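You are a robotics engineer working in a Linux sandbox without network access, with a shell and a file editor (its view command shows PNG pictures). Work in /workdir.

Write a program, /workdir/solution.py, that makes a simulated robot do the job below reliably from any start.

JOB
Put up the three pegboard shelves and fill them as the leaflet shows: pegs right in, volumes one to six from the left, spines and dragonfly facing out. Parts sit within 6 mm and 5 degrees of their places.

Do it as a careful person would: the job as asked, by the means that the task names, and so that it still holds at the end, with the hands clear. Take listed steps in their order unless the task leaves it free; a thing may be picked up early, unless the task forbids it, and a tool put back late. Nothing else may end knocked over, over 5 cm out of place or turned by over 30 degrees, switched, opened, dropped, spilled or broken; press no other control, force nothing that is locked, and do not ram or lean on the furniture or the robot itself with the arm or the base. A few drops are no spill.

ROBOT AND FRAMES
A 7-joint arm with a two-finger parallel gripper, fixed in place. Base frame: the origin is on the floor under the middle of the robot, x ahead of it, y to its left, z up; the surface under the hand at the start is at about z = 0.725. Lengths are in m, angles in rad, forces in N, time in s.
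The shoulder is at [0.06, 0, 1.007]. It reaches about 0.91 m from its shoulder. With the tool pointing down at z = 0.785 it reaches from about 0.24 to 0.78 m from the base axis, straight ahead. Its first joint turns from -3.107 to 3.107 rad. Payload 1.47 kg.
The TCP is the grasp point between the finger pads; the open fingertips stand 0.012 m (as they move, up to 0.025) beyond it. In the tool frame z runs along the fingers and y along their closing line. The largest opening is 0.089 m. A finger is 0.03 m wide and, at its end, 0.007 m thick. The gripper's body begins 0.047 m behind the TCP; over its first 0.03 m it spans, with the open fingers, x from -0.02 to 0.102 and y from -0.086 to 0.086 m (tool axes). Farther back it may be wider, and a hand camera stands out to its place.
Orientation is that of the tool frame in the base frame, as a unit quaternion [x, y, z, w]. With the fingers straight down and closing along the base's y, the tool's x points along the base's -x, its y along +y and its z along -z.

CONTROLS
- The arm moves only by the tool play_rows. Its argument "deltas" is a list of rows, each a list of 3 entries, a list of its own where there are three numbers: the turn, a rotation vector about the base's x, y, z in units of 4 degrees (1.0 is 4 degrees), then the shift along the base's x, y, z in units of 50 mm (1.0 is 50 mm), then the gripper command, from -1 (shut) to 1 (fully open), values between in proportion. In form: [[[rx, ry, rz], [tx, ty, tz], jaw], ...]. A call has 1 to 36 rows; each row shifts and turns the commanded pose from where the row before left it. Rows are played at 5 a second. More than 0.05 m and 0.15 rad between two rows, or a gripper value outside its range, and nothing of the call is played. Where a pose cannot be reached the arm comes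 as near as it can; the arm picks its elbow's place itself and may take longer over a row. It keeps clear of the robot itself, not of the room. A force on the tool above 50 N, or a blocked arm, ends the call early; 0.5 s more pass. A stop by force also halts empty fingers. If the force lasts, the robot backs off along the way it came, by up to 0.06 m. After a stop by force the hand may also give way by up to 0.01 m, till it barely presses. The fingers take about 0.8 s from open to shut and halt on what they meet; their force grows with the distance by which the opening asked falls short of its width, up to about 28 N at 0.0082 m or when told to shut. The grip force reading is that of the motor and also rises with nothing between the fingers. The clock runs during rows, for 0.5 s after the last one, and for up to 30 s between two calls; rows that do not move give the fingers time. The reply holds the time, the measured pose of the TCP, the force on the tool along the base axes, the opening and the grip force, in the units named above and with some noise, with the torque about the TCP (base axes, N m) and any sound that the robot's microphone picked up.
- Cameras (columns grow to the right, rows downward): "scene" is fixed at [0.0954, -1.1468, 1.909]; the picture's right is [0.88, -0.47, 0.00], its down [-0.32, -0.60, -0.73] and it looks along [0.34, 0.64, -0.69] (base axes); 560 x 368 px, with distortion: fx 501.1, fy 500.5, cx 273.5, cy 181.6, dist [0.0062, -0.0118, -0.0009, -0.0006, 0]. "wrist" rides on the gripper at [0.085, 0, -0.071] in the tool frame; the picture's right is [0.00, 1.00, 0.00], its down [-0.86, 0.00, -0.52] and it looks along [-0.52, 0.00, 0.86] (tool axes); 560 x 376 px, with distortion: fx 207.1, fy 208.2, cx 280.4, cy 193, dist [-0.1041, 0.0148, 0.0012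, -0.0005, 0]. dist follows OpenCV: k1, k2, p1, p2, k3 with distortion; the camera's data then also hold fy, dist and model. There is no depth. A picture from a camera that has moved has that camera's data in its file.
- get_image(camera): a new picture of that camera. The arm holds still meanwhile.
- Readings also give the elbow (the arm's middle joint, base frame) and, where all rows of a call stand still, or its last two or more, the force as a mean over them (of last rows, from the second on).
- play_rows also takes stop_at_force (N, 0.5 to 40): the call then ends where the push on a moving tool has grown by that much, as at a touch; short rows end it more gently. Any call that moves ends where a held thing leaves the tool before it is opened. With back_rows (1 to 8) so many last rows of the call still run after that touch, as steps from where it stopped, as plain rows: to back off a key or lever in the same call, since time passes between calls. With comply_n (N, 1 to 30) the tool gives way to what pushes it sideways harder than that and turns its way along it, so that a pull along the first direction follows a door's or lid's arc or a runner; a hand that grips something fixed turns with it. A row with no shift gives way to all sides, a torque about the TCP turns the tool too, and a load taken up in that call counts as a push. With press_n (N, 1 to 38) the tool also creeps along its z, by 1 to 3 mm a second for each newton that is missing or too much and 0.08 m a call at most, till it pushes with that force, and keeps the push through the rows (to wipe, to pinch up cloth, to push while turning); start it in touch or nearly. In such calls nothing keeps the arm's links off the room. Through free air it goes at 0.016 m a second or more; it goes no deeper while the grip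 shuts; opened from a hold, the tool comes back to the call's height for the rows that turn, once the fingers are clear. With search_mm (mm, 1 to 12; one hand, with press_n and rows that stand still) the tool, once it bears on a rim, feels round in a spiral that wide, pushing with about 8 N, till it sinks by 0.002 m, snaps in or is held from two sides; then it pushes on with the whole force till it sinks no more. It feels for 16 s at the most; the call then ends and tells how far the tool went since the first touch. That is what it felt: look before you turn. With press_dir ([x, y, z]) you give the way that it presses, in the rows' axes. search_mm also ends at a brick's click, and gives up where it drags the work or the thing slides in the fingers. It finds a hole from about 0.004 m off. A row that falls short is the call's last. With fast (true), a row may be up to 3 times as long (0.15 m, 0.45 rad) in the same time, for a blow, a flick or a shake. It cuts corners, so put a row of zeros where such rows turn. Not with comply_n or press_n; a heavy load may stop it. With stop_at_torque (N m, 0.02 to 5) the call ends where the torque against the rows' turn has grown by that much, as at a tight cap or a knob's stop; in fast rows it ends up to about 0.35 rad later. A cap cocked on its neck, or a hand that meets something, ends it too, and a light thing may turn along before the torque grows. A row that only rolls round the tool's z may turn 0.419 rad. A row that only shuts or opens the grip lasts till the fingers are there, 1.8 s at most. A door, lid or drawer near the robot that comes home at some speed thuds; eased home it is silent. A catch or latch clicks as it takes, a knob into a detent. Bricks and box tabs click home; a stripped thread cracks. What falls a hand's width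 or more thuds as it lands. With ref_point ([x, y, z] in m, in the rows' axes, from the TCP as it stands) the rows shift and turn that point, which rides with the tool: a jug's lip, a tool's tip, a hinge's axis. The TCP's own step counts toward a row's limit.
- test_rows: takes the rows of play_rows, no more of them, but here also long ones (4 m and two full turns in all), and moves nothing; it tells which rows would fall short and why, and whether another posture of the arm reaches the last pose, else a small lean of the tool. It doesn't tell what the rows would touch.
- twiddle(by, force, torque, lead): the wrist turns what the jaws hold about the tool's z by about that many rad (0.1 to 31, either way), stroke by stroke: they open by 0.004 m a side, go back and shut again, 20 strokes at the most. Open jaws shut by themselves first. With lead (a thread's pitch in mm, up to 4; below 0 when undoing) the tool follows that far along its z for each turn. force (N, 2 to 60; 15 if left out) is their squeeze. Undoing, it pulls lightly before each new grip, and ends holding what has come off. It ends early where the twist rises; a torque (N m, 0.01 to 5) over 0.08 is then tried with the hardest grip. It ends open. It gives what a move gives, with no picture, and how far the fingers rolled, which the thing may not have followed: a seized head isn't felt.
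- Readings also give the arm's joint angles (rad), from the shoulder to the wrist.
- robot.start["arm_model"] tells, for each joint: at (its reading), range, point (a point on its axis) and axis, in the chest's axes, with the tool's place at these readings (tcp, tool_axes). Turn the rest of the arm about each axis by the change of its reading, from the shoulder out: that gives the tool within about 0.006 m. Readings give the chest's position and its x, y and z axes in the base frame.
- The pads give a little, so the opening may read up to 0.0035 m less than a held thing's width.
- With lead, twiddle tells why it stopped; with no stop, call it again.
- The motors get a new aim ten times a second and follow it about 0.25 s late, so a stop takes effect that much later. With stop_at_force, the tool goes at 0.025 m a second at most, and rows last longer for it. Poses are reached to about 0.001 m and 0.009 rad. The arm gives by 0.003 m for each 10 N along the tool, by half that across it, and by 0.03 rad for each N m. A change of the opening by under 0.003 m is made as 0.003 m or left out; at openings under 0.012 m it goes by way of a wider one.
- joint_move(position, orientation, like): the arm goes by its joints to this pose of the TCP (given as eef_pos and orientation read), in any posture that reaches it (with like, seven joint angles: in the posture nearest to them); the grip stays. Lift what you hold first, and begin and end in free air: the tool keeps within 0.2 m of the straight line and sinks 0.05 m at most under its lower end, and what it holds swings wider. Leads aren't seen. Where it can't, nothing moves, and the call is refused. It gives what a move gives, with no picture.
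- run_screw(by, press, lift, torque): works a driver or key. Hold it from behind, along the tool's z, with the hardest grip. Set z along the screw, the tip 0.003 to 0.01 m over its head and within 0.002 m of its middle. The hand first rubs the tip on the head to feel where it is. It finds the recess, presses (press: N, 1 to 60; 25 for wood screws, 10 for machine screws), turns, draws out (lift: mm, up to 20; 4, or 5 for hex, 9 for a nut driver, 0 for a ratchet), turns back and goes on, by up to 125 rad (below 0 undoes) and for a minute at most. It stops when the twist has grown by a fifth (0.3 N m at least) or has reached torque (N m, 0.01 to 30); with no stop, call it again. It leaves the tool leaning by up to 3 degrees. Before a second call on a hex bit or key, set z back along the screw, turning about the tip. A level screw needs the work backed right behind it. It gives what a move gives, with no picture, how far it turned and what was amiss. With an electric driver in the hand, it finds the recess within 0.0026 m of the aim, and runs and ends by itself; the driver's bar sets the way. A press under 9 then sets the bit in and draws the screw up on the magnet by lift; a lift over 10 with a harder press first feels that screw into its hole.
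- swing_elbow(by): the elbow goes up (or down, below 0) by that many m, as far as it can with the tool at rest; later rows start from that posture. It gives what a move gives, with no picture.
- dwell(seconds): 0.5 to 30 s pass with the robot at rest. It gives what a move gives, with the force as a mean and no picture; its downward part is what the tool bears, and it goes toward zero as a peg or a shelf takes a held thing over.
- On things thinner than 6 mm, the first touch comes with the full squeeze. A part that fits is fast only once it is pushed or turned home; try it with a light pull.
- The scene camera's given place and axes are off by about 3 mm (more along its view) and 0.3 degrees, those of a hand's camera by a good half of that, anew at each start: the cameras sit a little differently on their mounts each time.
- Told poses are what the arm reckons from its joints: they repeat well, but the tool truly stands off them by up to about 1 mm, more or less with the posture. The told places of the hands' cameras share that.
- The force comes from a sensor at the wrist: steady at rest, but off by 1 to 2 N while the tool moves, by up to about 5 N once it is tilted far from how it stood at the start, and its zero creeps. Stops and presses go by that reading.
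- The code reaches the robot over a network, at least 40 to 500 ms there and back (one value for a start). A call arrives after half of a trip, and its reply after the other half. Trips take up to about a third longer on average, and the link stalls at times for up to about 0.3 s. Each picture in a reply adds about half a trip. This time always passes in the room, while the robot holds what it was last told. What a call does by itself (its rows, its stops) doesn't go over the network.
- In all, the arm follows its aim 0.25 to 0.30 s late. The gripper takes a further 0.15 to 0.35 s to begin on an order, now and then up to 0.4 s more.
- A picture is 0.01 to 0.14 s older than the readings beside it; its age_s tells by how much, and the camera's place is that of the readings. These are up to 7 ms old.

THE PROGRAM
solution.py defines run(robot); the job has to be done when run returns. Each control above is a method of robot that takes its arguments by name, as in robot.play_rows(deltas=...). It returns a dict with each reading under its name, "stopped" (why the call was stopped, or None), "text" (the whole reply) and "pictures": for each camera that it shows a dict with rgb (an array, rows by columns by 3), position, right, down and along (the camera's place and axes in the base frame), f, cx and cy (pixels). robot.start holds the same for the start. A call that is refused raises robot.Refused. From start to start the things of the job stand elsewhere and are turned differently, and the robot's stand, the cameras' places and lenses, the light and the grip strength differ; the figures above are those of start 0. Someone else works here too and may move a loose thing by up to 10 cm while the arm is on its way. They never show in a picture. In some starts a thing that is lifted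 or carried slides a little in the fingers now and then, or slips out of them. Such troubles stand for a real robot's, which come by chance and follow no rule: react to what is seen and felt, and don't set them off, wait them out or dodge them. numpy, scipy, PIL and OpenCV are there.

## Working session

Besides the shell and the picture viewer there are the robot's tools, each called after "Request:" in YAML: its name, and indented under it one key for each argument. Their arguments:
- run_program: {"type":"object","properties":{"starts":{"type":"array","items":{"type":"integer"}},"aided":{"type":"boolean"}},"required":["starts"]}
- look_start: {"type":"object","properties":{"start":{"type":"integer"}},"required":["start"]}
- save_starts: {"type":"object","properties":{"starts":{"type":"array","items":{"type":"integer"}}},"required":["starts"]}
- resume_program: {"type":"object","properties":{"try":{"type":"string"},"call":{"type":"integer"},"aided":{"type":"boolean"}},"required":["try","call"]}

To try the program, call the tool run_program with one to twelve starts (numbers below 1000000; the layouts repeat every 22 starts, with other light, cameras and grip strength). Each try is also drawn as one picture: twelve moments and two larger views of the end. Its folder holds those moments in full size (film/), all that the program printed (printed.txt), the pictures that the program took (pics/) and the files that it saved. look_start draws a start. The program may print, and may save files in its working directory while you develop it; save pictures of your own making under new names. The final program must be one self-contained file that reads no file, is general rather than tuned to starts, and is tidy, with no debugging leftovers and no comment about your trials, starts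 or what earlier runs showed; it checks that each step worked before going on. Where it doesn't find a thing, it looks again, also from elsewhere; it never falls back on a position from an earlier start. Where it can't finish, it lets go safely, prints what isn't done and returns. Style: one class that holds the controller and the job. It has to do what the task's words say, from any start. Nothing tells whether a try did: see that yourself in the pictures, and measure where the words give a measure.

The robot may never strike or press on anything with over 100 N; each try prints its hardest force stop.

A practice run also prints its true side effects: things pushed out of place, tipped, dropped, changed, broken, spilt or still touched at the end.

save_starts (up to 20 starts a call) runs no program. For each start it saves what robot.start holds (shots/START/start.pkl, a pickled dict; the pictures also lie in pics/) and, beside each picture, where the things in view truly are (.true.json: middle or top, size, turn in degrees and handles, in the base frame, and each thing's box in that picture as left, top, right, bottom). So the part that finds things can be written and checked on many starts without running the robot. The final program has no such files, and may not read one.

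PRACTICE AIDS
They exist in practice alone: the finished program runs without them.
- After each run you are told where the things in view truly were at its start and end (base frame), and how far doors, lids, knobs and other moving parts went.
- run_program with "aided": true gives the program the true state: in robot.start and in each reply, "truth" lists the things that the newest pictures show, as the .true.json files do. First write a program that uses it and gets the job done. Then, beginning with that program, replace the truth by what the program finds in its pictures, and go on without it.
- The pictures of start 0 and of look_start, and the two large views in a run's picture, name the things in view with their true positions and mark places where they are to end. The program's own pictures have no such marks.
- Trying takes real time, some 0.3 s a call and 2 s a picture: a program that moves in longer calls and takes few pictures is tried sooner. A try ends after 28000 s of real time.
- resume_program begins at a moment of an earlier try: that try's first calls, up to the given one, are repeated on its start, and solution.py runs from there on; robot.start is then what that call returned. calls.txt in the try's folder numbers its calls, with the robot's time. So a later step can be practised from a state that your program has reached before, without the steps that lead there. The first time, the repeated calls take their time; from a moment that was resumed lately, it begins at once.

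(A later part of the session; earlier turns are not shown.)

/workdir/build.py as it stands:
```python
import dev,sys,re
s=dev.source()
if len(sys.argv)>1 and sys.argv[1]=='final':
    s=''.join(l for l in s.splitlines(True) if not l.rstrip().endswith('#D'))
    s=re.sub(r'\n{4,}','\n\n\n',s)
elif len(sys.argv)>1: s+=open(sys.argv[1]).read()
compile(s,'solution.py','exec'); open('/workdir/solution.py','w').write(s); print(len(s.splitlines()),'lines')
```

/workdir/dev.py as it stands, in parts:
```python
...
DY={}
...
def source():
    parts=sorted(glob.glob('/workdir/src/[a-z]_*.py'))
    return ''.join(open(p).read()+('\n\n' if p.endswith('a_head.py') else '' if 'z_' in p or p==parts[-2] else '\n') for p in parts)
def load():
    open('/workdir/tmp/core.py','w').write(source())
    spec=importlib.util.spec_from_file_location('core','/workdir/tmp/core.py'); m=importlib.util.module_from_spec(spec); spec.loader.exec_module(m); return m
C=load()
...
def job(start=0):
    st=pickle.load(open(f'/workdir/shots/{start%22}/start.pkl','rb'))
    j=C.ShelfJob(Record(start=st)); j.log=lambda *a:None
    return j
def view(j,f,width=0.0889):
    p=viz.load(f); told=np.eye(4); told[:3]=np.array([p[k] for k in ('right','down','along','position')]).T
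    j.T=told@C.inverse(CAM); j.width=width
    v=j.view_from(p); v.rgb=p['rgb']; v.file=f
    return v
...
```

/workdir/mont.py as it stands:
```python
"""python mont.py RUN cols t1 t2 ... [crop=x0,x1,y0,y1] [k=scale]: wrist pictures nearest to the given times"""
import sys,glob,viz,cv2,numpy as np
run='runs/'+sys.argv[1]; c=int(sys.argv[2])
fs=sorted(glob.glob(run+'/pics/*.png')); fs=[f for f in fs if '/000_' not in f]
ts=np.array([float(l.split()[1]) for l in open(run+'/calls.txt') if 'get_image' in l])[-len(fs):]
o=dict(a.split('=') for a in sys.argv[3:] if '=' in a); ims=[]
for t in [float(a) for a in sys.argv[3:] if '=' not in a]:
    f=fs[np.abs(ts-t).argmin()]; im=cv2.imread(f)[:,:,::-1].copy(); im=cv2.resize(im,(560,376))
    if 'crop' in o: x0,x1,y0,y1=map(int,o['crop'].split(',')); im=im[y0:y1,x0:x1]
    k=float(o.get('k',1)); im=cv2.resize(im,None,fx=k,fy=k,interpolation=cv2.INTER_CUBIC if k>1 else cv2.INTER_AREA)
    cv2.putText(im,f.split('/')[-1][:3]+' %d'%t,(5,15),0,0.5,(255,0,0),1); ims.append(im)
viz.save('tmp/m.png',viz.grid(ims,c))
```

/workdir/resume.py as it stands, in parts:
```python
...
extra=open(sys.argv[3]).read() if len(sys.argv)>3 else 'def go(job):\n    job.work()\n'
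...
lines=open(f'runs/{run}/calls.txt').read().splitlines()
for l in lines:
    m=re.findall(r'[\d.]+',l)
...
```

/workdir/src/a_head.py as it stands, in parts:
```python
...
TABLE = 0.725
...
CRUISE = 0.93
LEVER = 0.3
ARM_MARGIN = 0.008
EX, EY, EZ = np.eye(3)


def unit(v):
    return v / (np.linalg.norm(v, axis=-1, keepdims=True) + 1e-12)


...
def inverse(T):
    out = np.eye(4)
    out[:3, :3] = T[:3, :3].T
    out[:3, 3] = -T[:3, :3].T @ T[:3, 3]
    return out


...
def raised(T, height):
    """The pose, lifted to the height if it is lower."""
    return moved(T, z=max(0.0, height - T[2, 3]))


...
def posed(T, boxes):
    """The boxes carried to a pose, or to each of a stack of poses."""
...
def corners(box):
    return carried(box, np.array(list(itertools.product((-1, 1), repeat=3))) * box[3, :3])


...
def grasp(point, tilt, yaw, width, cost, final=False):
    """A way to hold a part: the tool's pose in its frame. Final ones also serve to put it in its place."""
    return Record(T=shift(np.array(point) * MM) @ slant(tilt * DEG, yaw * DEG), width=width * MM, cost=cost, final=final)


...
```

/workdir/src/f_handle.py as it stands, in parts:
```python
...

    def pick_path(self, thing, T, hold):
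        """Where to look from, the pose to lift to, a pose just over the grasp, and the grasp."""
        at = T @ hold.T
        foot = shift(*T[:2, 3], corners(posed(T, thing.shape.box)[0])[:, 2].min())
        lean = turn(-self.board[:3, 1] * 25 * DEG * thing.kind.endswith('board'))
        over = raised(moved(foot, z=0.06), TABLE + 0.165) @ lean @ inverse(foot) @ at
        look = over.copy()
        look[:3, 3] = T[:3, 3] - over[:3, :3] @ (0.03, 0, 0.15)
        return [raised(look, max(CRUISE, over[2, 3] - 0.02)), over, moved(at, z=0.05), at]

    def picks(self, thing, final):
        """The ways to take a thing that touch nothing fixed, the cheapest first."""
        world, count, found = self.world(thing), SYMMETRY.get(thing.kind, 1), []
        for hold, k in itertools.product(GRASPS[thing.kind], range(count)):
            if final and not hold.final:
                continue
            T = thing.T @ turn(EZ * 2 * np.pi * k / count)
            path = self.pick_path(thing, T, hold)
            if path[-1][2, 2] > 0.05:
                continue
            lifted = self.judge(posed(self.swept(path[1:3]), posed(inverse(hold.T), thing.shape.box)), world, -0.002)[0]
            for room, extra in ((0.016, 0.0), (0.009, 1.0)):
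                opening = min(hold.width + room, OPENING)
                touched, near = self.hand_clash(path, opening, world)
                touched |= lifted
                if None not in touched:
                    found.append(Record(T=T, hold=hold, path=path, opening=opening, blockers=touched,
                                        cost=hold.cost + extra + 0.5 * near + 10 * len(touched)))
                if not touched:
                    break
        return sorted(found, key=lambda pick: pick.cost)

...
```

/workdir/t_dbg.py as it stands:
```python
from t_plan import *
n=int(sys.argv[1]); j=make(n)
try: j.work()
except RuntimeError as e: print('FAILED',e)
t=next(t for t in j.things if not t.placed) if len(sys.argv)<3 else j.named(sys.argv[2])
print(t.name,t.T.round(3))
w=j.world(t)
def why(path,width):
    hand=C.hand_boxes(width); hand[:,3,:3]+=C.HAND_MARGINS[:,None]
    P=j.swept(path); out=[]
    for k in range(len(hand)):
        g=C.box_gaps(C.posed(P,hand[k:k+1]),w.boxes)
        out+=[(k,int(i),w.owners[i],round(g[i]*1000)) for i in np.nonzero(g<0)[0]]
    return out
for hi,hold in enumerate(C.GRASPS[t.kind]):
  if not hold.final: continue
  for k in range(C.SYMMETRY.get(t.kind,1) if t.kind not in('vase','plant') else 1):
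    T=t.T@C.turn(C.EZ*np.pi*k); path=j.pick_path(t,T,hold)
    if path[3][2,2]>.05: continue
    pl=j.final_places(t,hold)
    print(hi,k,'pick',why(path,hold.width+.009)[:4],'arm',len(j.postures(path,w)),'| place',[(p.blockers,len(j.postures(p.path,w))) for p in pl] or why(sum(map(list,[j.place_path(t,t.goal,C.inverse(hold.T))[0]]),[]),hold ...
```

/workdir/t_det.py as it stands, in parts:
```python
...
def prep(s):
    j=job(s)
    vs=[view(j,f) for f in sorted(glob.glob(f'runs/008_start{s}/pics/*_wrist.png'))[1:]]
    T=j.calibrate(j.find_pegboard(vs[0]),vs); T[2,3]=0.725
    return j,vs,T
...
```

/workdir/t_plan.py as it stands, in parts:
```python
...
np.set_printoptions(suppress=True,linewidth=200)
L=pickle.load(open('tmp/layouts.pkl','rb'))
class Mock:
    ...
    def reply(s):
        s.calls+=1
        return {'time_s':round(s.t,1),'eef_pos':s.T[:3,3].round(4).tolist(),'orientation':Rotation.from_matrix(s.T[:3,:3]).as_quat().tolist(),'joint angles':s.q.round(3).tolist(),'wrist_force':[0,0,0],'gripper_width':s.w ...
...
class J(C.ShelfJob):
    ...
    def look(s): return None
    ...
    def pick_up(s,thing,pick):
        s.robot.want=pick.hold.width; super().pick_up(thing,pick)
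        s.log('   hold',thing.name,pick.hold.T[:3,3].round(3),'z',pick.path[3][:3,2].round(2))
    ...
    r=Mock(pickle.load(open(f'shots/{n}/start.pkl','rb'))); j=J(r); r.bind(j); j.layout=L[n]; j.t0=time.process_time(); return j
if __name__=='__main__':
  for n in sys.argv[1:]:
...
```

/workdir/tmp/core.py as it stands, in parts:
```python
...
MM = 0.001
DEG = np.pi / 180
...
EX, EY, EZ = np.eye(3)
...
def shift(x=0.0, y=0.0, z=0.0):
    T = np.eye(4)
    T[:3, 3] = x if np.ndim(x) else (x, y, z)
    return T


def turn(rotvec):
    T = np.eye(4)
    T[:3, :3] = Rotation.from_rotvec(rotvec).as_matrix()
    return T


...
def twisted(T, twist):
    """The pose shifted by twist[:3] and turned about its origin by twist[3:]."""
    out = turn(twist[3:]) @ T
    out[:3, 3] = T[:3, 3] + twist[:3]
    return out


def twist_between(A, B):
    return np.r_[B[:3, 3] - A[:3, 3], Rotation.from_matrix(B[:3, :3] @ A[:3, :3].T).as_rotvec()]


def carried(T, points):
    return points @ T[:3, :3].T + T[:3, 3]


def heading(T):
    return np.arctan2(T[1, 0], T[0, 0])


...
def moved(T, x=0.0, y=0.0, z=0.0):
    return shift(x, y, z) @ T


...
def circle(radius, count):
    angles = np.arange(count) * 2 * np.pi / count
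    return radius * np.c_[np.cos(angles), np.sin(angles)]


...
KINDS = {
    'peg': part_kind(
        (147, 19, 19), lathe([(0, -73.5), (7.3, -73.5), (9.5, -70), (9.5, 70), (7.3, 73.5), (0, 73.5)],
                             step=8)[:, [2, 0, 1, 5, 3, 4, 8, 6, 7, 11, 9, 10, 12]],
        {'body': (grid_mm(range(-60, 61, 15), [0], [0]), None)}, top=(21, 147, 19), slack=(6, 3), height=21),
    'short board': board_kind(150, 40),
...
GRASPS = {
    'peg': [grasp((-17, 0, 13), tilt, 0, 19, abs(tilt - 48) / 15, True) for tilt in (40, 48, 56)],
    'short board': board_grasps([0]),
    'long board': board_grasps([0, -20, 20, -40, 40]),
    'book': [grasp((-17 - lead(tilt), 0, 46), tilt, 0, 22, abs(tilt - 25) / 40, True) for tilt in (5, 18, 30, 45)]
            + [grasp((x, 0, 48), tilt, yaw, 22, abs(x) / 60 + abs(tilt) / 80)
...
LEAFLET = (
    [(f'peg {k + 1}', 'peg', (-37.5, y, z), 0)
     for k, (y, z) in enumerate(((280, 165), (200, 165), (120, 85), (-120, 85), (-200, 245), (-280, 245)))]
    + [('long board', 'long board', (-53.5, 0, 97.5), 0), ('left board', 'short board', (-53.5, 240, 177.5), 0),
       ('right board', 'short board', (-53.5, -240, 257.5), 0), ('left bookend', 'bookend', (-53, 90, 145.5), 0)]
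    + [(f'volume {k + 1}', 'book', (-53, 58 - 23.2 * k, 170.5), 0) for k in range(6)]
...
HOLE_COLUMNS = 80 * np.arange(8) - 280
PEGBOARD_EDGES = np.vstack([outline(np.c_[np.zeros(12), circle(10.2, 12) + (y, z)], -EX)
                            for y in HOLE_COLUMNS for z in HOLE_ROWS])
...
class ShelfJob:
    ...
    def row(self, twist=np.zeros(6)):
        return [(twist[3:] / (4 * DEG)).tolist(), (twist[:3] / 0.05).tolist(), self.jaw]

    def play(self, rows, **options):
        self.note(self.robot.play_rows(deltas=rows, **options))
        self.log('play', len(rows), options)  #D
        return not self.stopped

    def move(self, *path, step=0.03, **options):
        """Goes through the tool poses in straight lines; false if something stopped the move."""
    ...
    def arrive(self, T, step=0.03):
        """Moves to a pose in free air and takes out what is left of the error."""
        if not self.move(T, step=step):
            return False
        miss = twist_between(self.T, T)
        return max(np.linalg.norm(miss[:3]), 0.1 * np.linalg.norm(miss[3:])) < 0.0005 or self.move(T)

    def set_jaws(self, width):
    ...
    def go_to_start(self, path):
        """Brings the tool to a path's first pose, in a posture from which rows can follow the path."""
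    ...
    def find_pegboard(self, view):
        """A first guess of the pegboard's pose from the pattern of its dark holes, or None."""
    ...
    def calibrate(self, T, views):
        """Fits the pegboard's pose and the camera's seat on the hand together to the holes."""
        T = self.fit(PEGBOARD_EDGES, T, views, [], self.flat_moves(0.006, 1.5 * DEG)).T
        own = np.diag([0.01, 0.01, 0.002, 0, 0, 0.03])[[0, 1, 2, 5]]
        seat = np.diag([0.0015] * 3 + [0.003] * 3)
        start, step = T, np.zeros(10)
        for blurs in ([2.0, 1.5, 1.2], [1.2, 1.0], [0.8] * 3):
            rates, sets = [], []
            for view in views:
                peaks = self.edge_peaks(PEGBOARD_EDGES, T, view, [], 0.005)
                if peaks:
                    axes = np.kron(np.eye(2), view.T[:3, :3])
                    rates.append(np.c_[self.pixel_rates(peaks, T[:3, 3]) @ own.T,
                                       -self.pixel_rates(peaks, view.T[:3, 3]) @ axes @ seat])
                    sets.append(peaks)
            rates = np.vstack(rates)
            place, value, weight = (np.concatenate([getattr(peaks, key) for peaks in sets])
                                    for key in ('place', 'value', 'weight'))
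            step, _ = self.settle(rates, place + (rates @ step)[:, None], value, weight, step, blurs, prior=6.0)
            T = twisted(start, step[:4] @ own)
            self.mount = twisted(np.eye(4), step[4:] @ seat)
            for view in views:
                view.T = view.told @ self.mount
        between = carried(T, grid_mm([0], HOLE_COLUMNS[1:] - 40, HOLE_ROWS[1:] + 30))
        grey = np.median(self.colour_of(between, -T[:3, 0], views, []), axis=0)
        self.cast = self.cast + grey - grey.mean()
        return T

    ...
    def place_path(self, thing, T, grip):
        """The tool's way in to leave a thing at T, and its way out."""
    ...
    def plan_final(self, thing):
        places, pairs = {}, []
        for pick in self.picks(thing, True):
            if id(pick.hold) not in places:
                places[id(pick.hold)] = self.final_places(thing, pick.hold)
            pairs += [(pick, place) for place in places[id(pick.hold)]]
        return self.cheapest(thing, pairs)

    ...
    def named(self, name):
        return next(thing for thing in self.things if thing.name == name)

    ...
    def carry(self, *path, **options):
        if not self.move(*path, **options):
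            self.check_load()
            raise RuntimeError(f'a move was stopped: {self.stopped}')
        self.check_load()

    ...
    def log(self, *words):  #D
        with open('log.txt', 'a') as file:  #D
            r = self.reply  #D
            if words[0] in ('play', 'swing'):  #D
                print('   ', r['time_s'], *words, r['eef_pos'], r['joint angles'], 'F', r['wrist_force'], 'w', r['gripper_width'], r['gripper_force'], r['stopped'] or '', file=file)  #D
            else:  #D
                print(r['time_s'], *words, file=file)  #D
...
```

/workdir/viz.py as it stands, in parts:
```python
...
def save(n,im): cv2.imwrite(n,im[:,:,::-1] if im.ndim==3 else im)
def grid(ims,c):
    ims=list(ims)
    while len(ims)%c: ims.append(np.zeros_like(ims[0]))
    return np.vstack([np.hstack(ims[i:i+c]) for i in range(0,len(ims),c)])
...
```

View /workdir/tmp/m.png

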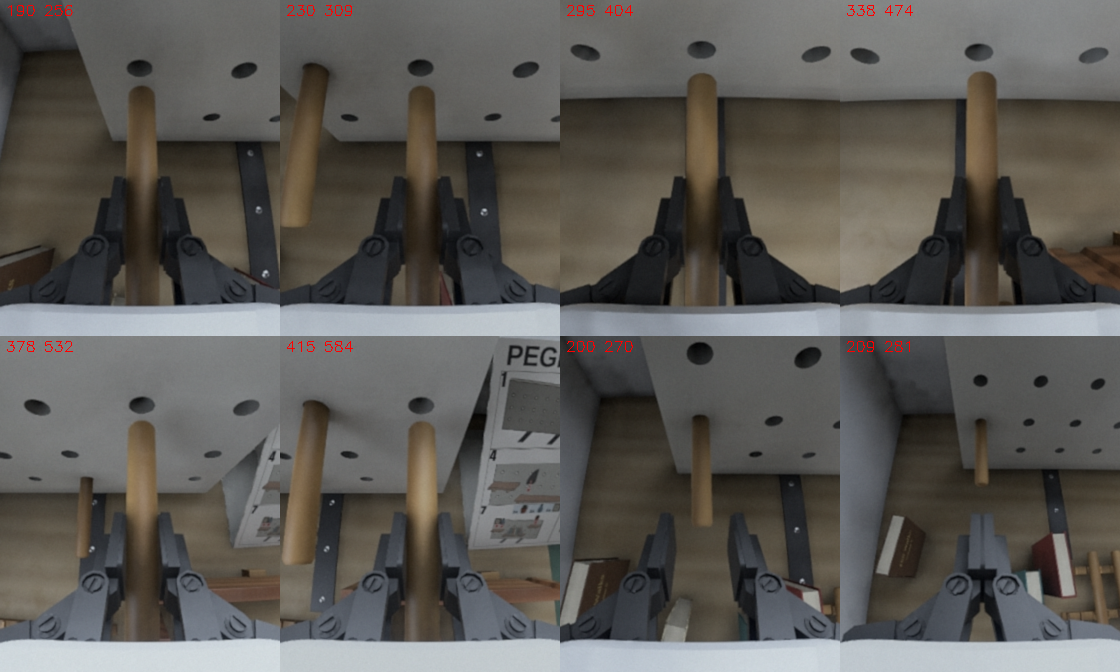

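```bash
cd /workdir && cat > lg.sh <<'EOF'
#!/bin/bash
# lg.sh RUN t0 t1
awk -v a=$2 -v b=$3 '$1+0>=a && $1+0<=b' runs/$1/log.txt | sed -E 's/\[(-?[0-9.]+, ){6}-?[0-9.]+\]//; s/like \[[^]]*\]//; s/stop_at_force/f/; s/  +/ /g; s/, / /g' | cut -c1-${4:-170}
EOF
chmod +x lg.sh; ./lg.sh 009_start0 386 432; ./lg.sh 009_start0 474 494;  ./lg.sh 009_start0 626 648; ./lg.sh 009_start0 712 723;  ./lg.sh 009_start0 788 798
```

```text
 386.6 play 4 {} [0.5359 0.0117 0.8087] F [0.7 0.7 -0.9] w 0.0353 0.1 
 387.5 play 1 {} [0.5364 0.0102 0.8102] F [0.6 0.5 -1.0] w 0.0353 0.1 
 390.2 play 9 {'f': 8} [0.5353 0.0103 0.7585] F [0.6 1.0 -1.5] w 0.0353 0.0 
 391.0 play 1 {} [0.536 0.0108 0.7594] F [0.8 0.9 -0.7] w 0.0353 0.0 
 392.5 play 1 {} [0.536 0.0108 0.7595] F [0.9 1.0 -0.5] w 0.0189 28.2 
 393.5 play 2 {} [0.536 0.0107 0.7595] F [1.0 0.8 -0.4] w 0.0189 27.7 
 395.1 play 5 {} [0.5357 0.0103 0.8084] F [1.1 1.0 -1.5] w 0.0189 27.5 
 396.8 play 4 {} [0.5368 0.0105 0.9124] F [0.2 0.3 -1.6] w 0.0189 28.0 
 398.0 play 3 {} [0.5368 0.0107 0.9123] F [0.2 0.3 -1.4] w 0.0189 28.0 
 401.3 swing off 0.04 [0.5874 0.0662 0.8497] F [0.0 0.4 -2.1] w 0.0189 28.1 
 403.0 swing off 0.05 [0.6218 0.1199 0.9305] F [0.3 0.7 -1.4] w 0.0189 28.0 
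 404.8 play 5 {} [0.7053 0.121 0.823] F [0.5 0.7 -1.4] w 0.0189 28.0 
404.8 grip peg 3 [ 11.6 -0. -10. -0. 8.1 -0.1] 0.26 45 [0.2 0.17 0.42]
 405.8 play 1 {} [0.721 0.121 0.8248] F [0.2 0.6 -1.8] w 0.0189 27.9 
 406.7 play 1 {} [0.721 0.1205 0.8251] F [0.3 0.4 -1.6] w 0.0189 28.1 
 408.5 play 8 {'f': 8} [0.7268 0.12 0.8244] F [0.2 1.0 -1.4] w 0.0189 28.4 stopped in row 6: the force on the tool changed by as much as was asked; the commanded pose now
408.5 peg depth 0.9975347950711111
 425.8 play 6 {'press_n': 12 'press_dir': [0.999996781208245 0.0025372373064614924 0.0] 'search_mm': 5} [0.7282 0.1269 0.824] F [-8.4 -0.5 -5.7] w 0.0189 28.0 
425.8 search time_s: 425.8
 429.0 play 13 {'f': 25} [0.7594 0.1279 0.8225] F [-22.4 -2.0 -5.0] w 0.0185 27.6 
429.0 peg depth 33.59753479507107
 430.2 play 3 {} [0.7594 0.128 0.8225] F [-22.4 -2.1 -5.0] w 0.0185 28.1 
 431.5 play 3 {} [0.7594 0.128 0.8225] F [-22.2 -2.0 -5.1] w 0.0185 27.6 
431.5 released off [-2.7 7.4 -2.2 0.3 1.4 -0. ]
 474.6 play 5 {} [0.7065 -0.1201 0.8236] F [0.7 0.5 -1.2] w 0.0189 27.6 
474.6 grip peg 4 [ 2. 0. -1.3 -0. 1.1 0. ] 0.39 30 [0.19 0.29 0.38]
 475.6 play 1 {} [0.7211 -0.1195 0.8246] F [0.7 0.6 -1.4] w 0.0189 27.8 
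 476.4 play 1 {} [0.7216 -0.1186 0.8243] F [0.5 1.0 -1.9] w 0.0189 27.0 
 478.2 play 8 {'f': 8} [0.7259 -0.1194 0.8244] F [0.6 0.5 -2.0] w 0.0189 28.4 stopped in row 6: the force on the tool changed by as much as was asked; the commanded pose 
478.2 peg depth -0.5114021584795907
 490.0 play 6 {'press_n': 12 'press_dir': [0.999996781208245 0.0025372373064614924 0.0] 'search_mm': 5} [0.7626 -0.1186 0.8224] F [0.4 0.3 -1.4] w 0.0189 28.5 stopped in 
490.0 search time_s: 490.0
 490.9 play 1 {'f': 25} [0.7627 -0.1187 0.8226] F [-6.4 1.4 0.2] w 0.0189 28.2 
490.9 peg depth 36.28859784152046
 492.1 play 3 {} [0.7627 -0.1188 0.8226] F [-6.3 1.4 0.2] w 0.0189 27.7 
 493.4 play 3 {} [0.7627 -0.1188 0.8225] F [-6.2 1.4 0.0] w 0.0189 27.7 
493.4 released off [-0.5 0.7 -2.7 0.2 3.2 0.7]
 626.3 play 1 {} [0.6634 -0.3684 0.8225] F [0.0 -0.1 -0.1] w 0.0318 0.1 
 627.8 play 1 {} [0.6628 -0.3685 0.8223] F [-1.5 -0.2 0.0] w 0.0161 27.7 
 628.8 play 2 {} [0.6628 -0.3685 0.8223] F [-1.7 -0.5 -0.2] w 0.0161 27.4 
 630.5 play 5 {} [0.6646 -0.3693 0.871] F [0.0 -0.1 -4.1] w 0.0161 27.5 
 632.1 play 5 {} [0.6248 -0.3677 0.9716] F [0.9 0.9 -4.2] w 0.0161 27.9 
 633.4 play 3 {} [0.6244 -0.3681 0.9727] F [0.1 0.5 -4.2] w 0.0161 27.8 
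 636.5 swing off 0.02 [0.6042 -0.0705 1.3456] F [-0.1 0.3 -3.6] w 0.0161 27.8 
 639.4 swing off 0.09 [0.5942 0.0404 0.9792] F [1.1 0.6 -2.8] w 0.0161 27.8 
 641.4 play 6 {} [0.705 0.0398 0.8496] F [1.5 0.4 -3.0] w 0.0161 28.3 
641.4 grip long board [ -8.2 -17.2 -0. 0. -0. -0.1] 0.15 40 [0.57 0.07 0.14]
 642.7 play 2 {} [0.7238 0.0411 0.8282] F [-1.4 1.6 -2.6] w 0.0161 28.1 
 643.5 play 1 {} [0.7238 0.0412 0.8288] F [-2.3 1.8 -3.1] w 0.0161 27.8 
 644.9 play 8 {'f': 3} [0.7239 0.0407 0.8283] F [-0.9 1.2 -3.1] w 0.0161 28.2 stopped in row 4: the force on the tool changed by as much as was asked; the commanded pose 
644.9 released off [-0.5 0.2 4.5 0.1 0. 0.2]
 646.2 play 1 {} [0.7256 0.0398 0.8283] F [1.8 0.6 -2.2] w 0.0308 0.9 
 647.4 play 3 {} [0.6544 0.0418 0.8242] F [1.6 0.6 -1.8] w 0.0308 1.0 
647.4 refit long board [ 12.8 69.1 0. -0. -0. -11.9] 0.17 101 [0.48 0.23 0.24]
647.4 DONE long board [-0.5 0.2 4.5 0.1 0. 0.2]
647.4 CHECKPOINT left board
647.4 plan left board ({'volume 5'} np.float64(12.1))
647.4 CHECKPOINT aside volume 5
647.4 aside volume 5 set() 4.8 [ 0.603 -0.45 ]
 713.7 swing off 0.04 [0.5941 0.239 0.9803] F [1.3 0.5 -1.4] w 0.0161 27.8 
 716.1 play 5 {} [0.7039 0.242 0.9283] F [1.2 0.4 -1.8] w 0.0161 28.2 
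716.1 grip left board [-11.6 4.1 0. 0. -0. -8.6] 0.14 50 [0.06 0.07 0.09]
 717.3 play 2 {} [0.7232 0.2403 0.9092] F [1.0 0.9 -1.4] w 0.0161 27.7 
 718.2 play 1 {} [0.7237 0.2414 0.9088] F [0.5 0.4 -1.8] w 0.0161 28.4 
 719.3 play 8 {'f': 3} [0.7237 0.2412 0.9081] F [1.1 0.7 -1.7] w 0.0161 27.9 stopped in row 3: the force on the tool changed by as much as was asked; the commanded pose n
719.3 released off [-0.3 0.7 4.5 -0.2 -0.2 0.1]
 720.5 play 1 {} [0.7249 0.2409 0.9079] F [1.6 0.4 -0.9] w 0.0304 0.5 
 722.6 play 3 {} [0.6542 0.2398 0.9034] F [1.1 0.6 0.0] w 0.0304 0.0 
722.6 refit left board [-1.7 7.1 0. -0. -0. -2.4] 0.06 73 [0.28 0.19 0.32]
722.6 DONE left board [-0.3 0.7 4.5 -0.2 -0.2 0.1]
722.6 CHECKPOINT right board
722.6 plan right board ({'frame'} np.float64(11.8))
722.6 CHECKPOINT aside frame
722.6 aside frame set() 7.1 [0.391 0.32 ]
 788.6 swing off 0.01 [0.5958 -0.239 1.0137] F [1.2 0.2 -1.4] w 0.0161 27.3 
 790.1 play 4 {} [0.7049 -0.2398 1.009] F [1.6 0.1 -1.0] w 0.0161 28.0 
790.1 grip right board [11.4 0.9 -0. -0. -0. -0.8] 0.17 92 [0.03 0.07 0.03]
 791.3 play 2 {} [0.7247 -0.2401 0.9889] F [-0.6 1.0 -1.1] w 0.0161 27.8 
 792.3 play 1 {} [0.7248 -0.2396 0.9888] F [-4.8 1.1 -0.8] w 0.0161 27.9 
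 794.6 play 8 {'f': 3} [0.7252 -0.2387 0.9838] F [-1.2 1.2 -1.4] w 0.0161 28.0 stopped in row 8: the force on the tool changed by as much as was asked; the commanded pose
794.6 released off [-0. 0.9 0. 0.2 0. 0.3]
 795.8 play 1 {} [0.7266 -0.2387 0.984] F [1.1 0.6 -0.4] w 0.0304 0.1 
 797.1 play 3 {} [0.6552 -0.2399 0.9845] F [1.8 0.6 -0.2] w 0.0304 0.0 
797.1 refit right board [10.5 3.9 0. 0. -0. 15.4] 0.13 52 [0.31 0.27 0.51]
797.1 DONE right board [-0. 0.9 0. 0.2 0. 0.3]
797.1 CHECKPOINT left bookend
797.1 plan left bookend (set() np.float64(3.7))
```

```bash
cd /workdir && python mont.py 009_start0 3 615.2 641.5 647.5 690.9 716.2 722.7 767.5 790.2 797.1 k=0.75
```

```text
(no output)
```

View /workdir/tmp/m.png

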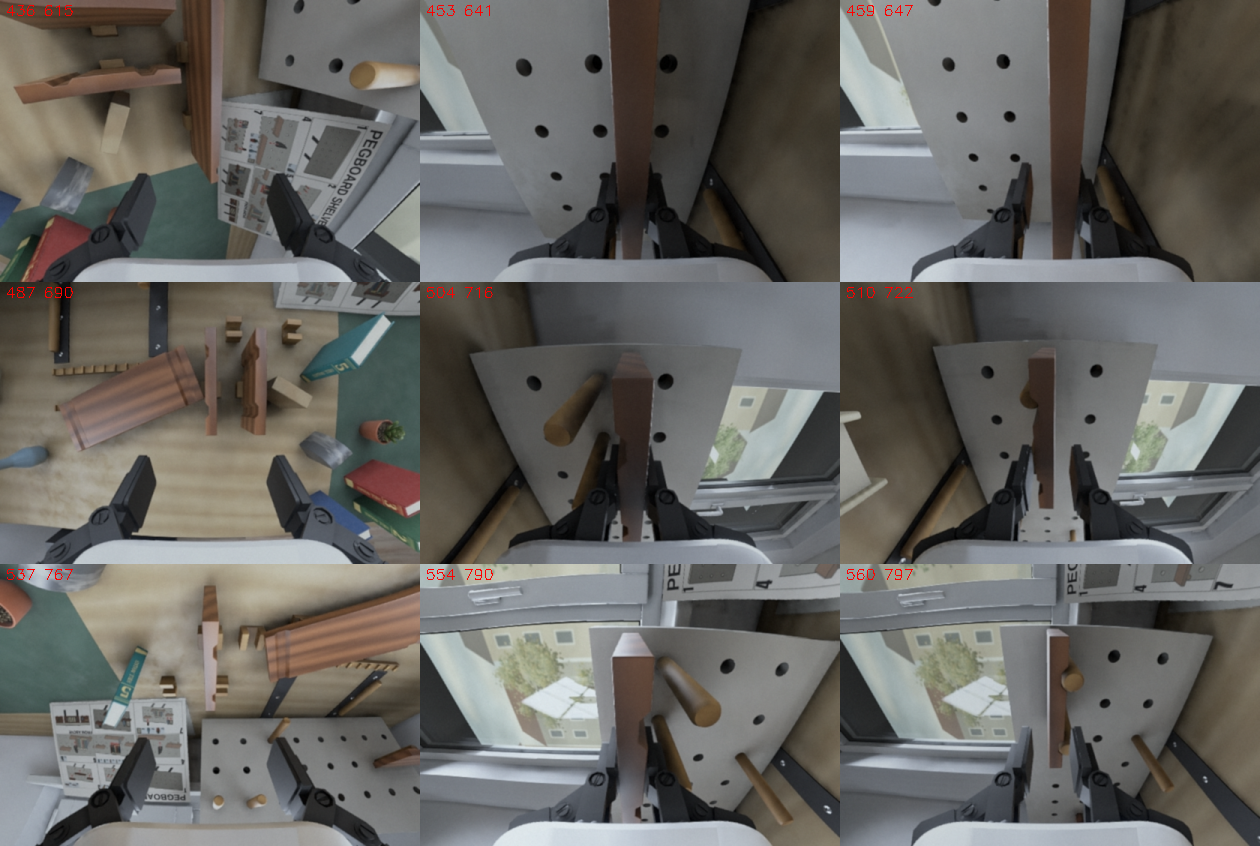

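```bash
cd /workdir
cat > tmp/x1.py <<'EOF'
def go(job):
    job.board = shift(0.815, 0.0, 0.725)
    for t, (name, kind, place, yaw) in zip(job.things, LEAFLET):
        t.goal = job.board @ shift(np.array(place) * MM) @ turn(EZ * yaw * DEG)
    thing = job.named('peg 3')
    plan = job.plan_final(thing)
    job.pick_up(thing, plan.pick)
    way_in, _ = job.place_path(thing, thing.goal, thing.grip)
    job.go_to_start(way_in)
    job.carry(way_in[1])
    job.look()
    at = way_in[2]
    print('tilt', np.degrees(np.arccos(-at[2, 2])))
    def tip():
        return (carried(job.T @ thing.grip, np.array([0.0735, 0, 0])) - (0.815, 0.12, 0.81)) * 1000
    for dy, dz in [(0, 0), (0, 1), (0, 2), (0, 3), (0, -1), (0, -2), (0, -3), (0, -4), (0,-5), (1, -1), (2, -1), (3, -1), (4, -1), (-1, -1), (-2, -1), (-3, -1), (-4, -1)]:
        job.arrive(moved(at, -0.041, dy * MM, dz * MM))
        a = tip(); f0 = job.force
        ok = job.move(moved(job.T, x=0.013), step=0.002, stop_at_force=6)
        print((dy, dz), a.round(1), ok, tip().round(1), (job.force - f0).round(1))
        job.move(moved(job.T, x=(-5 - tip()[0]) * MM))
    job.look()
EOF
python resume.py 009_start0 'peg 3' tmp/x1.py; grep CHECKPOINT runs/009_start0/log.txt | sed -n 6,12p
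```

```text
1463 lines
time 332.6
207 329.7 s play_rows
208 330.7 s play_rows
209 332.6 s play_rows
210 332.7 s get_image
211 335.5 s joint_move
281.1 CHECKPOINT peg 2
332.6 CHECKPOINT peg 3
332.6 CHECKPOINT aside volume 3
445.7 CHECKPOINT peg 4
508.0 CHECKPOINT peg 5
556.2 CHECKPOINT peg 6
609.0 CHECKPOINT long board
```

```bash
cd /workdir && sed -i "s/    thing = job.named('peg 3')/    job.set_aside(job.named('volume 3'))\n    thing = job.named('peg 3')/" tmp/x1.py && python - <<'EOF'
s=open('resume.py').read()
a=s.index("for l in lines:")
s=s[:a]+"print('call',[l for l in lines if float(l.split()[1])<=t+0.3][-1])\n"
open('resume.py','w').write(s)
EOF
python resume.py 009_start0 'peg 3' tmp/x1.py
```

```text
1464 lines
time 332.6
call 210 332.7 s get_image
```

Request:
resume_program:
  try: "009_start0"
  call: 210

```text
start 0: the program ran to its end; ended at 488 s after 117 calls; force stops 0; side effects: shelf peg3 is still touched; picture: runs/010_start0/film.png
truly, at the start (base frame, m): oak peg middle [0.55, 0.108, 0.746], turned -90.0 degrees; oak peg middle [0.55, 0.062, 0.746], turned -90.0 degrees; short walnut board middle [0.54, -0.225, 0.783], turned 0.0 degrees; oak peg middle [0.55, 0.012, 0.746], turned -90.0 degrees; oak peg middle [0.55, -0.038, 0.746], turned -90.0 degrees; long walnut board middle [0.66, -0.33, 0.783], turned -90.0 degrees; oak peg middle [0.55, -0.088, 0.746], turned -90.0 degrees; oak peg middle [0.55, -0.142, 0.746], turned -90.0 degrees; short walnut board middle [0.54, -0.295, 0.783], turned 0.0 degrees; blue pocket volume middle [0.635, 0.259, 0.79], turned -91.0 degrees; green pocket volume middle [0.75, 0.36, 0.79], turned -71.0 degrees; red pocket volume middle [0.597, 0.164, 0.79], turned -87.0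 degrees; cream pocket volume middle [0.568, 0.312, 0.79], turned -102.0 degrees; teal pocket volume middle [0.545, 0.208, 0.79], turned -88.0 degrees; brown pocket volume middle [0.625, 0.412, 0.79], turned -99.0 degrees; small black bookend middle [0.467, 0.432, 0.765], turned -43.0 degrees
truly, at the end (base frame, m): oak peg middle [0.777, 0.279, 0.888], turned -89.0 degrees; oak peg middle [0.777, 0.2, 0.888], turned -90.0 degrees; short walnut board middle [0.54, -0.225, 0.783], turned 0.0 degrees; oak peg middle [0.735, 0.115, 0.81], turned -91.0 degrees; oak peg middle [0.55, -0.038, 0.746], turned -90.0 degrees; long walnut board middle [0.66, -0.33, 0.783], turned -90.0 degrees; oak peg middle [0.55, -0.088, 0.746], turned -90.0 degrees; oak peg middle [0.55, -0.142, 0.746], turned -90.0 degrees; short walnut board middle [0.54, -0.295, 0.783], turned 0.0 degrees; blue pocket volume middle [0.285, -0.45, 0.79], turned -153.0 degrees; green pocket volume middle [0.287, -0.625, 0.79], turned -160.0 degrees; red pocket volume middle [0.353, -0.589, 0.79], turned -154.0 degrees; cream pocket volume middle [0.568, 0.312, 0.79], turned -102.0 degrees; teal pocket volume middle [0.545, 0.208, 0.79], turned -88.0 degrees; brown pocket volume middle [0.625, 0.412, 0.79], turned -99.0 degrees; small black bookend middle [0.467, 0.432, 0.765], turned -43.0 degrees
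tilt 39.99999999999999
(0, 0) [-5.  -0.3  0.2] True [ 8.   0.5 -0.3] [-0.3  1.  -1.8]
(0, 1) [-5.1  0.3  2. ] True [7.7 0.6 0.2] [ 0.   0.7 -1.6]
(0, 2) [-5.   0.1  2.6] False [0.8 0.5 2.1] [0.  0.  0.5]
(0, 3) [-4.9  0.3  2.4] False [0.6 0.8 2.2] [0.3 0.4 0.1]
(0, -1) [-5.2 -0.2 -1.5] True [ 8.8  0.5 -1.2] [ 0.   0.  -0.7]
(0, -2) [-5.  -0.4 -1.8] True [ 8.2  0.6 -2.2] [-0.4  0.6  1.1]
(0, -3) [-4.7  0.  -2.5] True [ 8.6  0.7 -2.4] [-0.6 -0.2  1.1]
(0, -4) [-4.6  1.  -3.6] True [ 8.3  0.4 -2.9] [-0.3  1.3  1.3]
(0, -5) [-4.8  0.6 -4.5] True [ 9.   0.5 -3.4] [-0.7  0.2  2.5]
(1, -1) [-4.9  1.1 -1. ] False [ 1.3  1.7 -1.3] [-0.2  0.2 -0.4]
(2, -1) [-5.9  1.7 -1.2] False [ 1.4  2.5 -1. ] [-0.9 -0.1  0.2]
(3, -1) [-5.   2.4 -0.7] False [ 1.4  2.6 -1.4] [0. 0. 0.]
(4, -1) [-5.6  3.3 -0.7] False [ 0.8  3.6 -1.2] [-1.8 -0.8  0.7]
(-1, -1) [-5.4 -1.3 -0.3] False [ 0.9 -1.5 -1.1] [-0.6  0.2  0.3]
(-2, -1) [-5.7 -1.5 -1.3] False [ 1.1 -1.  -1.6] [-0.3  0.1 -0.3]
(-3, -1) [-4.9 -3.  -1.5] False [ 0.8 -2.6 -2.3] [-0.5 -0.3 -0.2]
(-4, -1) [-5.  -4.2 -1.6] False [ 0.9 -3.1 -1.1] [-0.6 -0.3 -0.6]
```

```bash
cd /workdir && cat > t_cal2.py <<'EOF'
from dev import *
import re
np.set_printoptions(suppress=True,linewidth=200)
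src=source()
def variant(zp,rad):
    s=src.replace("own = np.diag([0.01, 0.01, 0.002,","own = np.diag([0.01, 0.01, %g,"%zp).replace("circle(10.2, 12)","circle(%g, 12)"%rad)
    import types; m=types.ModuleType('m'); exec(s,m.__dict__); return m
import dev
for zp,rad in ((0.002,10.2),(0.0001,10.2),(0.0001,9.9),(0.0001,10.5)):
    dev.C=variant(zp,rad); out=[]
    for r,s in [(f'008_start{s}',s) for s in range(0,12,2)]+[('009_start0',0)]:
        j=dev.job(s); fs=sorted(glob.glob(f'runs/{r}/pics/*_wrist.png'))[1:19]
        vs=[dev.view(j,f) for f in fs]
        T=j.calibrate(j.find_pegboard(vs[0]),vs)
        out.append(np.r_[(T[:3,3]-[.815,DY[s],.725])*1000,np.degrees(dev.C.heading(T)),dev.C.twist_between(np.eye(4),j.mount)*1000])
    print(zp,rad); print(np.array(out).round(1))
EOF
python t_cal2.py
```

```text
0.002 10.2
[[ 1.3  0.9  1.4  0.  -0.8 -2.1 -3.4 -2.5  1.2 -0.3]
 [ 0.4 -0.9  0.6 -0.   0.8 -1.2  0.9 -3.2 -0.2  2.8]
 [-0.3  0.2 -0.5  0.1  0.4  0.6 -2.3 -2.5  0.1  1.2]
 [ 0.9 -0.1  0.1  0.   1.3  0.  -2.6 -0.3  2.6 -0.2]
 [-0.5 -0.6 -0.6  0.   2.2  0.8  0.8  1.1  0.2 -1.6]
 [-0.9 -0.2  1.   0.1 -0.4  1.  -0.1  0.9 -2.6  1.9]
 [ 1.6  0.8  1.3  0.1  0.3 -1.8 -3.  -1.  -0.2 -0.6]]
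0.0001 10.2
[[ 2.1  0.9  0.   0.  -0.8 -3.  -2.5 -3.5  1.2 -0.1]
 [ 0.7 -0.8  0.  -0.   0.8 -1.6  1.3 -3.7 -0.2  2.8]
 [-0.6  0.2 -0.   0.1  0.4  0.9 -2.7 -2.2  0.   1.2]
 [ 1.  -0.1  0.   0.   1.3 -0.  -2.6 -0.4  2.5 -0.2]
 [-0.8 -0.6 -0.   0.   2.2  1.2  0.4  1.7  0.2 -1.6]
 [-0.4 -0.2  0.   0.1 -0.5  0.4  0.6 -0.  -2.5  2. ]
 [ 2.3  0.8  0.   0.1  0.3 -2.7 -2.  -1.8 -0.3 -0.6]]
0.0001 9.9
[[ 2.2  0.9  0.1  0.1 -1.  -3.1 -2.4 -3.7  1.5 -0.1]
 [ 0.7 -0.9  0.  -0.   0.7 -1.6  1.4 -3.5 -0.2  2.9]
 [-0.6  0.2 -0.   0.1  0.2  1.  -2.6 -2.   0.2  1.1]
 [ 1.  -0.1  0.   0.   1.3 -0.  -2.5 -0.2  2.5 -0.2]
 [-0.8 -0.6 -0.   0.   2.3  1.3  0.5  2.   0.  -1.7]
 [-0.4 -0.2  0.   0.1 -0.5  0.4  0.6  0.1 -2.6  2. ]
 [ 2.4  0.8  0.   0.2  0.4 -2.8 -2.  -2.1 -0.2 -0.7]]
0.0001 10.5
[[ 2.   0.8  0.   0.  -0.5 -2.7 -2.5 -3.3  0.6 -0.1]
 [ 0.7 -0.6  0.  -0.   0.8 -1.5  1.1 -3.7 -0.2  2.5]
 [-0.6  0.8 -0.   0.1  0.7  0.7 -2.4 -2.6 -0.6  0.5]
 [ 0.9 -0.2 -0.   0.   1.4 -0.  -2.6 -0.6  2.6 -0.2]
 [-0.8 -0.6 -0.   0.   2.1  1.1  0.4  1.2  0.4 -1.5]
 [-0.4 -0.1  0.   0.1 -0.5  0.3  0.5 -0.1 -2.5  1.9]
 [ 2.3  0.7  0.   0.1  0.2 -2.4 -2.3 -1.3 -0.2 -0.4]]
```

```bash
cd /workdir
timeout 500 python t_dbg.py 0 2>&1 | tail -10
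```

```text
862 25 plan volume 6 None
FAILED the volume 6 cannot be set aside
volume 6 [[ 0.987  0.158  0.     0.626]
 [-0.158  0.987  0.     0.415]
 [ 0.     0.     1.     0.79 ]
 [ 0.     0.     0.     1.   ]]
0 0 pick [] arm 0 | place [(set(), 28)]
1 0 pick [(7, 6, None, -6), (11, 6, None, -10)] arm 0 | place [(set(), 31)]
2 0 pick [(6, 6, None, -1), (7, 6, None, -13), (9, 6, None, -8), (11, 6, None, -21)] arm 0 | place [(set(), 34)]
3 0 pick [(6, 6, None, -7), (7, 6, None, -20), (8, 6, None, -6), (9, 6, None, -17)] arm 0 | place [(set(), 22)]
```

```bash
cd /workdir && python - <<'EOF'
p='src/f_handle.py'; s=open(p).read()
a=s.index('    def pick_path'); b=s.index('    def picks')
s=s[:a]+'''    def stretch(self, T):
        """How far the wrist is from the shoulder."""
        return np.linalg.norm(carried(T, -WRIST * EZ) - self.points[1])

    def lifted(self, thing, T, at):
        """The tool's pose with the thing held clear of all else, leaning back where the arm's reach asks for it."""
        foot = shift(*T[:2, 3], corners(posed(T, thing.shape.box)[0])[:, 2].min())
        axis = np.cross(unit(T[:3, 3] - self.points[1]), EZ)
        for lean in np.arange(0, 37, 6) * DEG:
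            over = raised(moved(foot, z=0.06), TABLE + 0.165) @ turn(axis * lean) @ inverse(foot) @ at
            if self.stretch(over) < EASY_REACH:
                break
        return over

    def pick_path(self, thing, T, hold):
        """Where to look from, the pose to lift to, a pose just over the grasp, and the grasp."""
        at = T @ hold.T
        over = self.lifted(thing, T, at)
        look = over.copy()
        look[:3, 3] = T[:3, 3] - over[:3, :3] @ (0.03, 0, 0.15)
        return [raised(look, max(CRUISE, over[2, 3] - 0.02)), over, moved(at, z=0.05), at]

'''+s[b:]
open(p,'w').write(s)
p='src/a_head.py'; s=open(p).read()
s=s.replace("LEVER = 0.3\n","LEVER = 0.3\nWRIST = 0.275\nEASY_REACH = 0.665\n")
open(p,'w').write(s)
EOF
(timeout 550 python t_plan.py 0 1 2 3 4 5 > tmp/a.txt 2>&1 &  timeout 550 python t_plan.py 6 7 8 9 10 11 > tmp/b.txt 2>&1; wait); cat tmp/a.txt tmp/b.txt | awk '/== layout/{printf "\n%s: ",$3} / aside /{printf "%s%s ",$4,$5} /OK|FAILED|!!/{printf "| %s",$0}' | cut -c1-330
```

```text
0: leftbookend volume1 volume2 plantset() volume3 volume5 frameset() volume6 bookendcannot | FAILED the right bookend cannot be set aside ['<module>', 'work', 'bring', 'set_aside']
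1: volume1 volume3 volume4 volume5 plantset() volume2 rightbookend vaseset() rightbookend | FAILED the right bookend cannot be pushed in ['<module>', 'work', 'bring', 'push_in']
2: volume1 volume6 plantset() volume3 frameset() volume5 leftbookend 2cannot | FAILED the volume 2 cannot be set aside ['<module>', 'work', 'bring', 'set_aside']
3: volume3 plant{'volume volume1 plantset() volume5 leftbookend boardcannot | FAILED the long board cannot be set aside ['<module>', 'work', 'bring', 'set_aside']
4: volume1 volume3 volume4 plantset() volume5 volume2 rightbookend rightbookend | FAILED the right bookend cannot be pushed in ['<module>', 'work', 'bring', 'push_in']
5: volume1 volume3 cannotbe | FAILED the frame cannot be set aside ['<module>', 'work', 'clear_shelf_room', 'set_aside']
6: volume1 volume4 cannotbe | FAILED the vase cannot be set aside ['<module>', 'work', 'clear_shelf_room', 'set_aside']
7: volume1 volume3 volume4 leftbookend plantset() volume5 leftbookend 2cannot | FAILED the volume 2 cannot be set aside ['<module>', 'work', 'bring', 'set_aside']
8: volume3 volume4 volume5 volume1 boardcannot | FAILED the long board cannot be set aside ['<module>', 'work', 'bring', 'set_aside']
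9: volume3 volume5 plantset() leftbookend volume1 volume2 frameset() | OK 945.1000000000425 573
10: volume2 volume3 volume4 volume6 vaseset() volume5 boardcannot | FAILED the long board cannot be set aside ['<module>', 'work', 'bring', 'set_aside']
11: volume1 volume3 volume5 volume6 vaseset() plantset() boardcannot | FAILED the long board cannot be set aside ['<module>', 'work', 'bring', 'set_aside']
```

```bash
cd /workdir && cat > plot.py <<'EOF'
from dev import *
COL={'book':(60,60,220),'bookend':(0,0,0),'vase':(0,170,220),'plant':(0,170,0),'frame':(220,140,0),'peg':(200,170,120),'short board':(130,70,40),'long board':(130,70,40)}
def plot(things,B,title,k=330,y0=-0.62):
    W=int((0.6-y0)*k); im=np.full((int(.72*k),W,3),255,np.uint8)
    def px(p): return np.c_[(0.6-p[:,1])*k,(0.92-p[:,0])*k].astype(np.int32)
    for b in C.posed(B,C.FURNITURE)[[0,1,2,3,4,6]]: cv2.polylines(im,[cv2.convexHull(px(C.corners(b)))],True,(170,170,170))
    for r in (0.78,): cv2.circle(im,tuple(map(int,px(np.zeros((1,3)))[0])),int(r*k),(255,200,200))
    for n,kind,p,y in C.LEAFLET:
        if 'board' in kind: cv2.polylines(im,[cv2.convexHull(px(C.corners(C.posed(B@C.shift(np.array(p)*.001),C.KINDS[kind].box)[0])))],True,(255,200,120))
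        T=things.get(n)
        if T is None: continue
        cv2.fillConvexPoly(im,cv2.convexHull(px(C.corners(C.posed(T,C.KINDS[kind].box)[0]))),COL[kind])
        if kind in('bookend','frame'):
            d=(0,.04,0) if kind=='bookend' else (-.035,0,0)
            a,b=px(C.carried(T,np.array([(0,0,0),d]))); cv2.line(im,tuple(map(int,a)),tuple(map(int,b)),(255,0,0),1)
        if kind=='book': u=px(C.carried(T,np.array([[-.065,0,0]])))[0]; cv2.putText(im,n[-1],(int(u[0])-3,int(u[1])+3),0,0.33,(200,0,0))
    cv2.putText(im,title,(W-40,20),0,0.6,(0,0,0)); return im
if __name__=='__main__':
    L=pickle.load(open('tmp/layouts.pkl','rb'))
    viz.save('tmp/m.png',viz.grid([plot(L[n]['things'],L[n]['board'],str(n)) for n in map(int,sys.argv[1:])],3))
EOF
python plot.py 0 1 2 3 4 5 6 7 8 9 10 11
```

```text
(no output)
```

View /workdir/tmp/m.png

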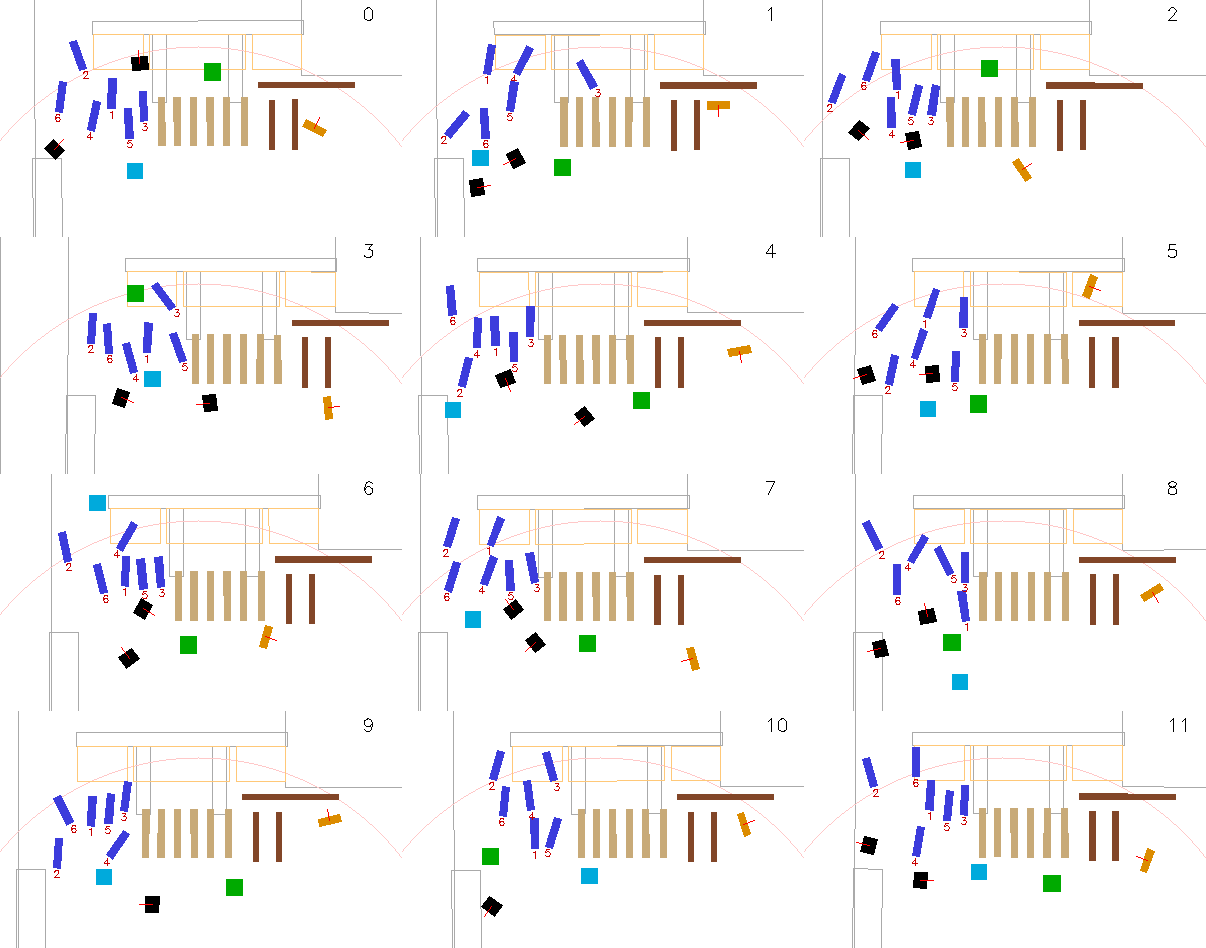

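```bash
cd /workdir && cat > tmp/x1.py <<'EOF'
def go(job):
    thing = job.named('long board')
    thing.T = moved(thing.T, x=-0.002)
    hold = GRASPS['long board'][0]
    for lean in (7,):
        at = thing.T @ hold.T
        at = twisted(moved(at, y=-0.01), np.r_[0, 0, 0, 0, -lean * DEG, 0])
        path = [moved(at, -0.04, 0, 0.12), moved(at, -0.005, 0, 0.05), at]
        job.set_jaws(0.034)
        job.go_to_start(path)
        job.move(path[1]); job.arrive(at, step=0.008)
        def say(l):
            job.play([job.row()] * 3)
            print(l, job.T[:3, 3].round(4), (twist_between(at, job.T)[3:] / DEG).round(1), job.force, job.reply['moment'], job.width)
        say('open')
        job.look()
        job.set_jaws(0)
        say('shut')
        job.look()
        for k in range(1, 6):
            job.move(moved(at, x=-0.002 * k))
            say('back %d' % (2 * k))
        job.look()
        job.move(moved(at, x=-0.005))
        for k in range(1, 6):
            job.move(moved(at, x=-0.005, z=0.005 * k))
            say('up %d' % (5 * k))
        job.look()
EOF
python resume.py 009_start0 'long board' tmp/x1.py
```

```text
1483 lines
time 609.0
call 380 609.0 s get_image
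```

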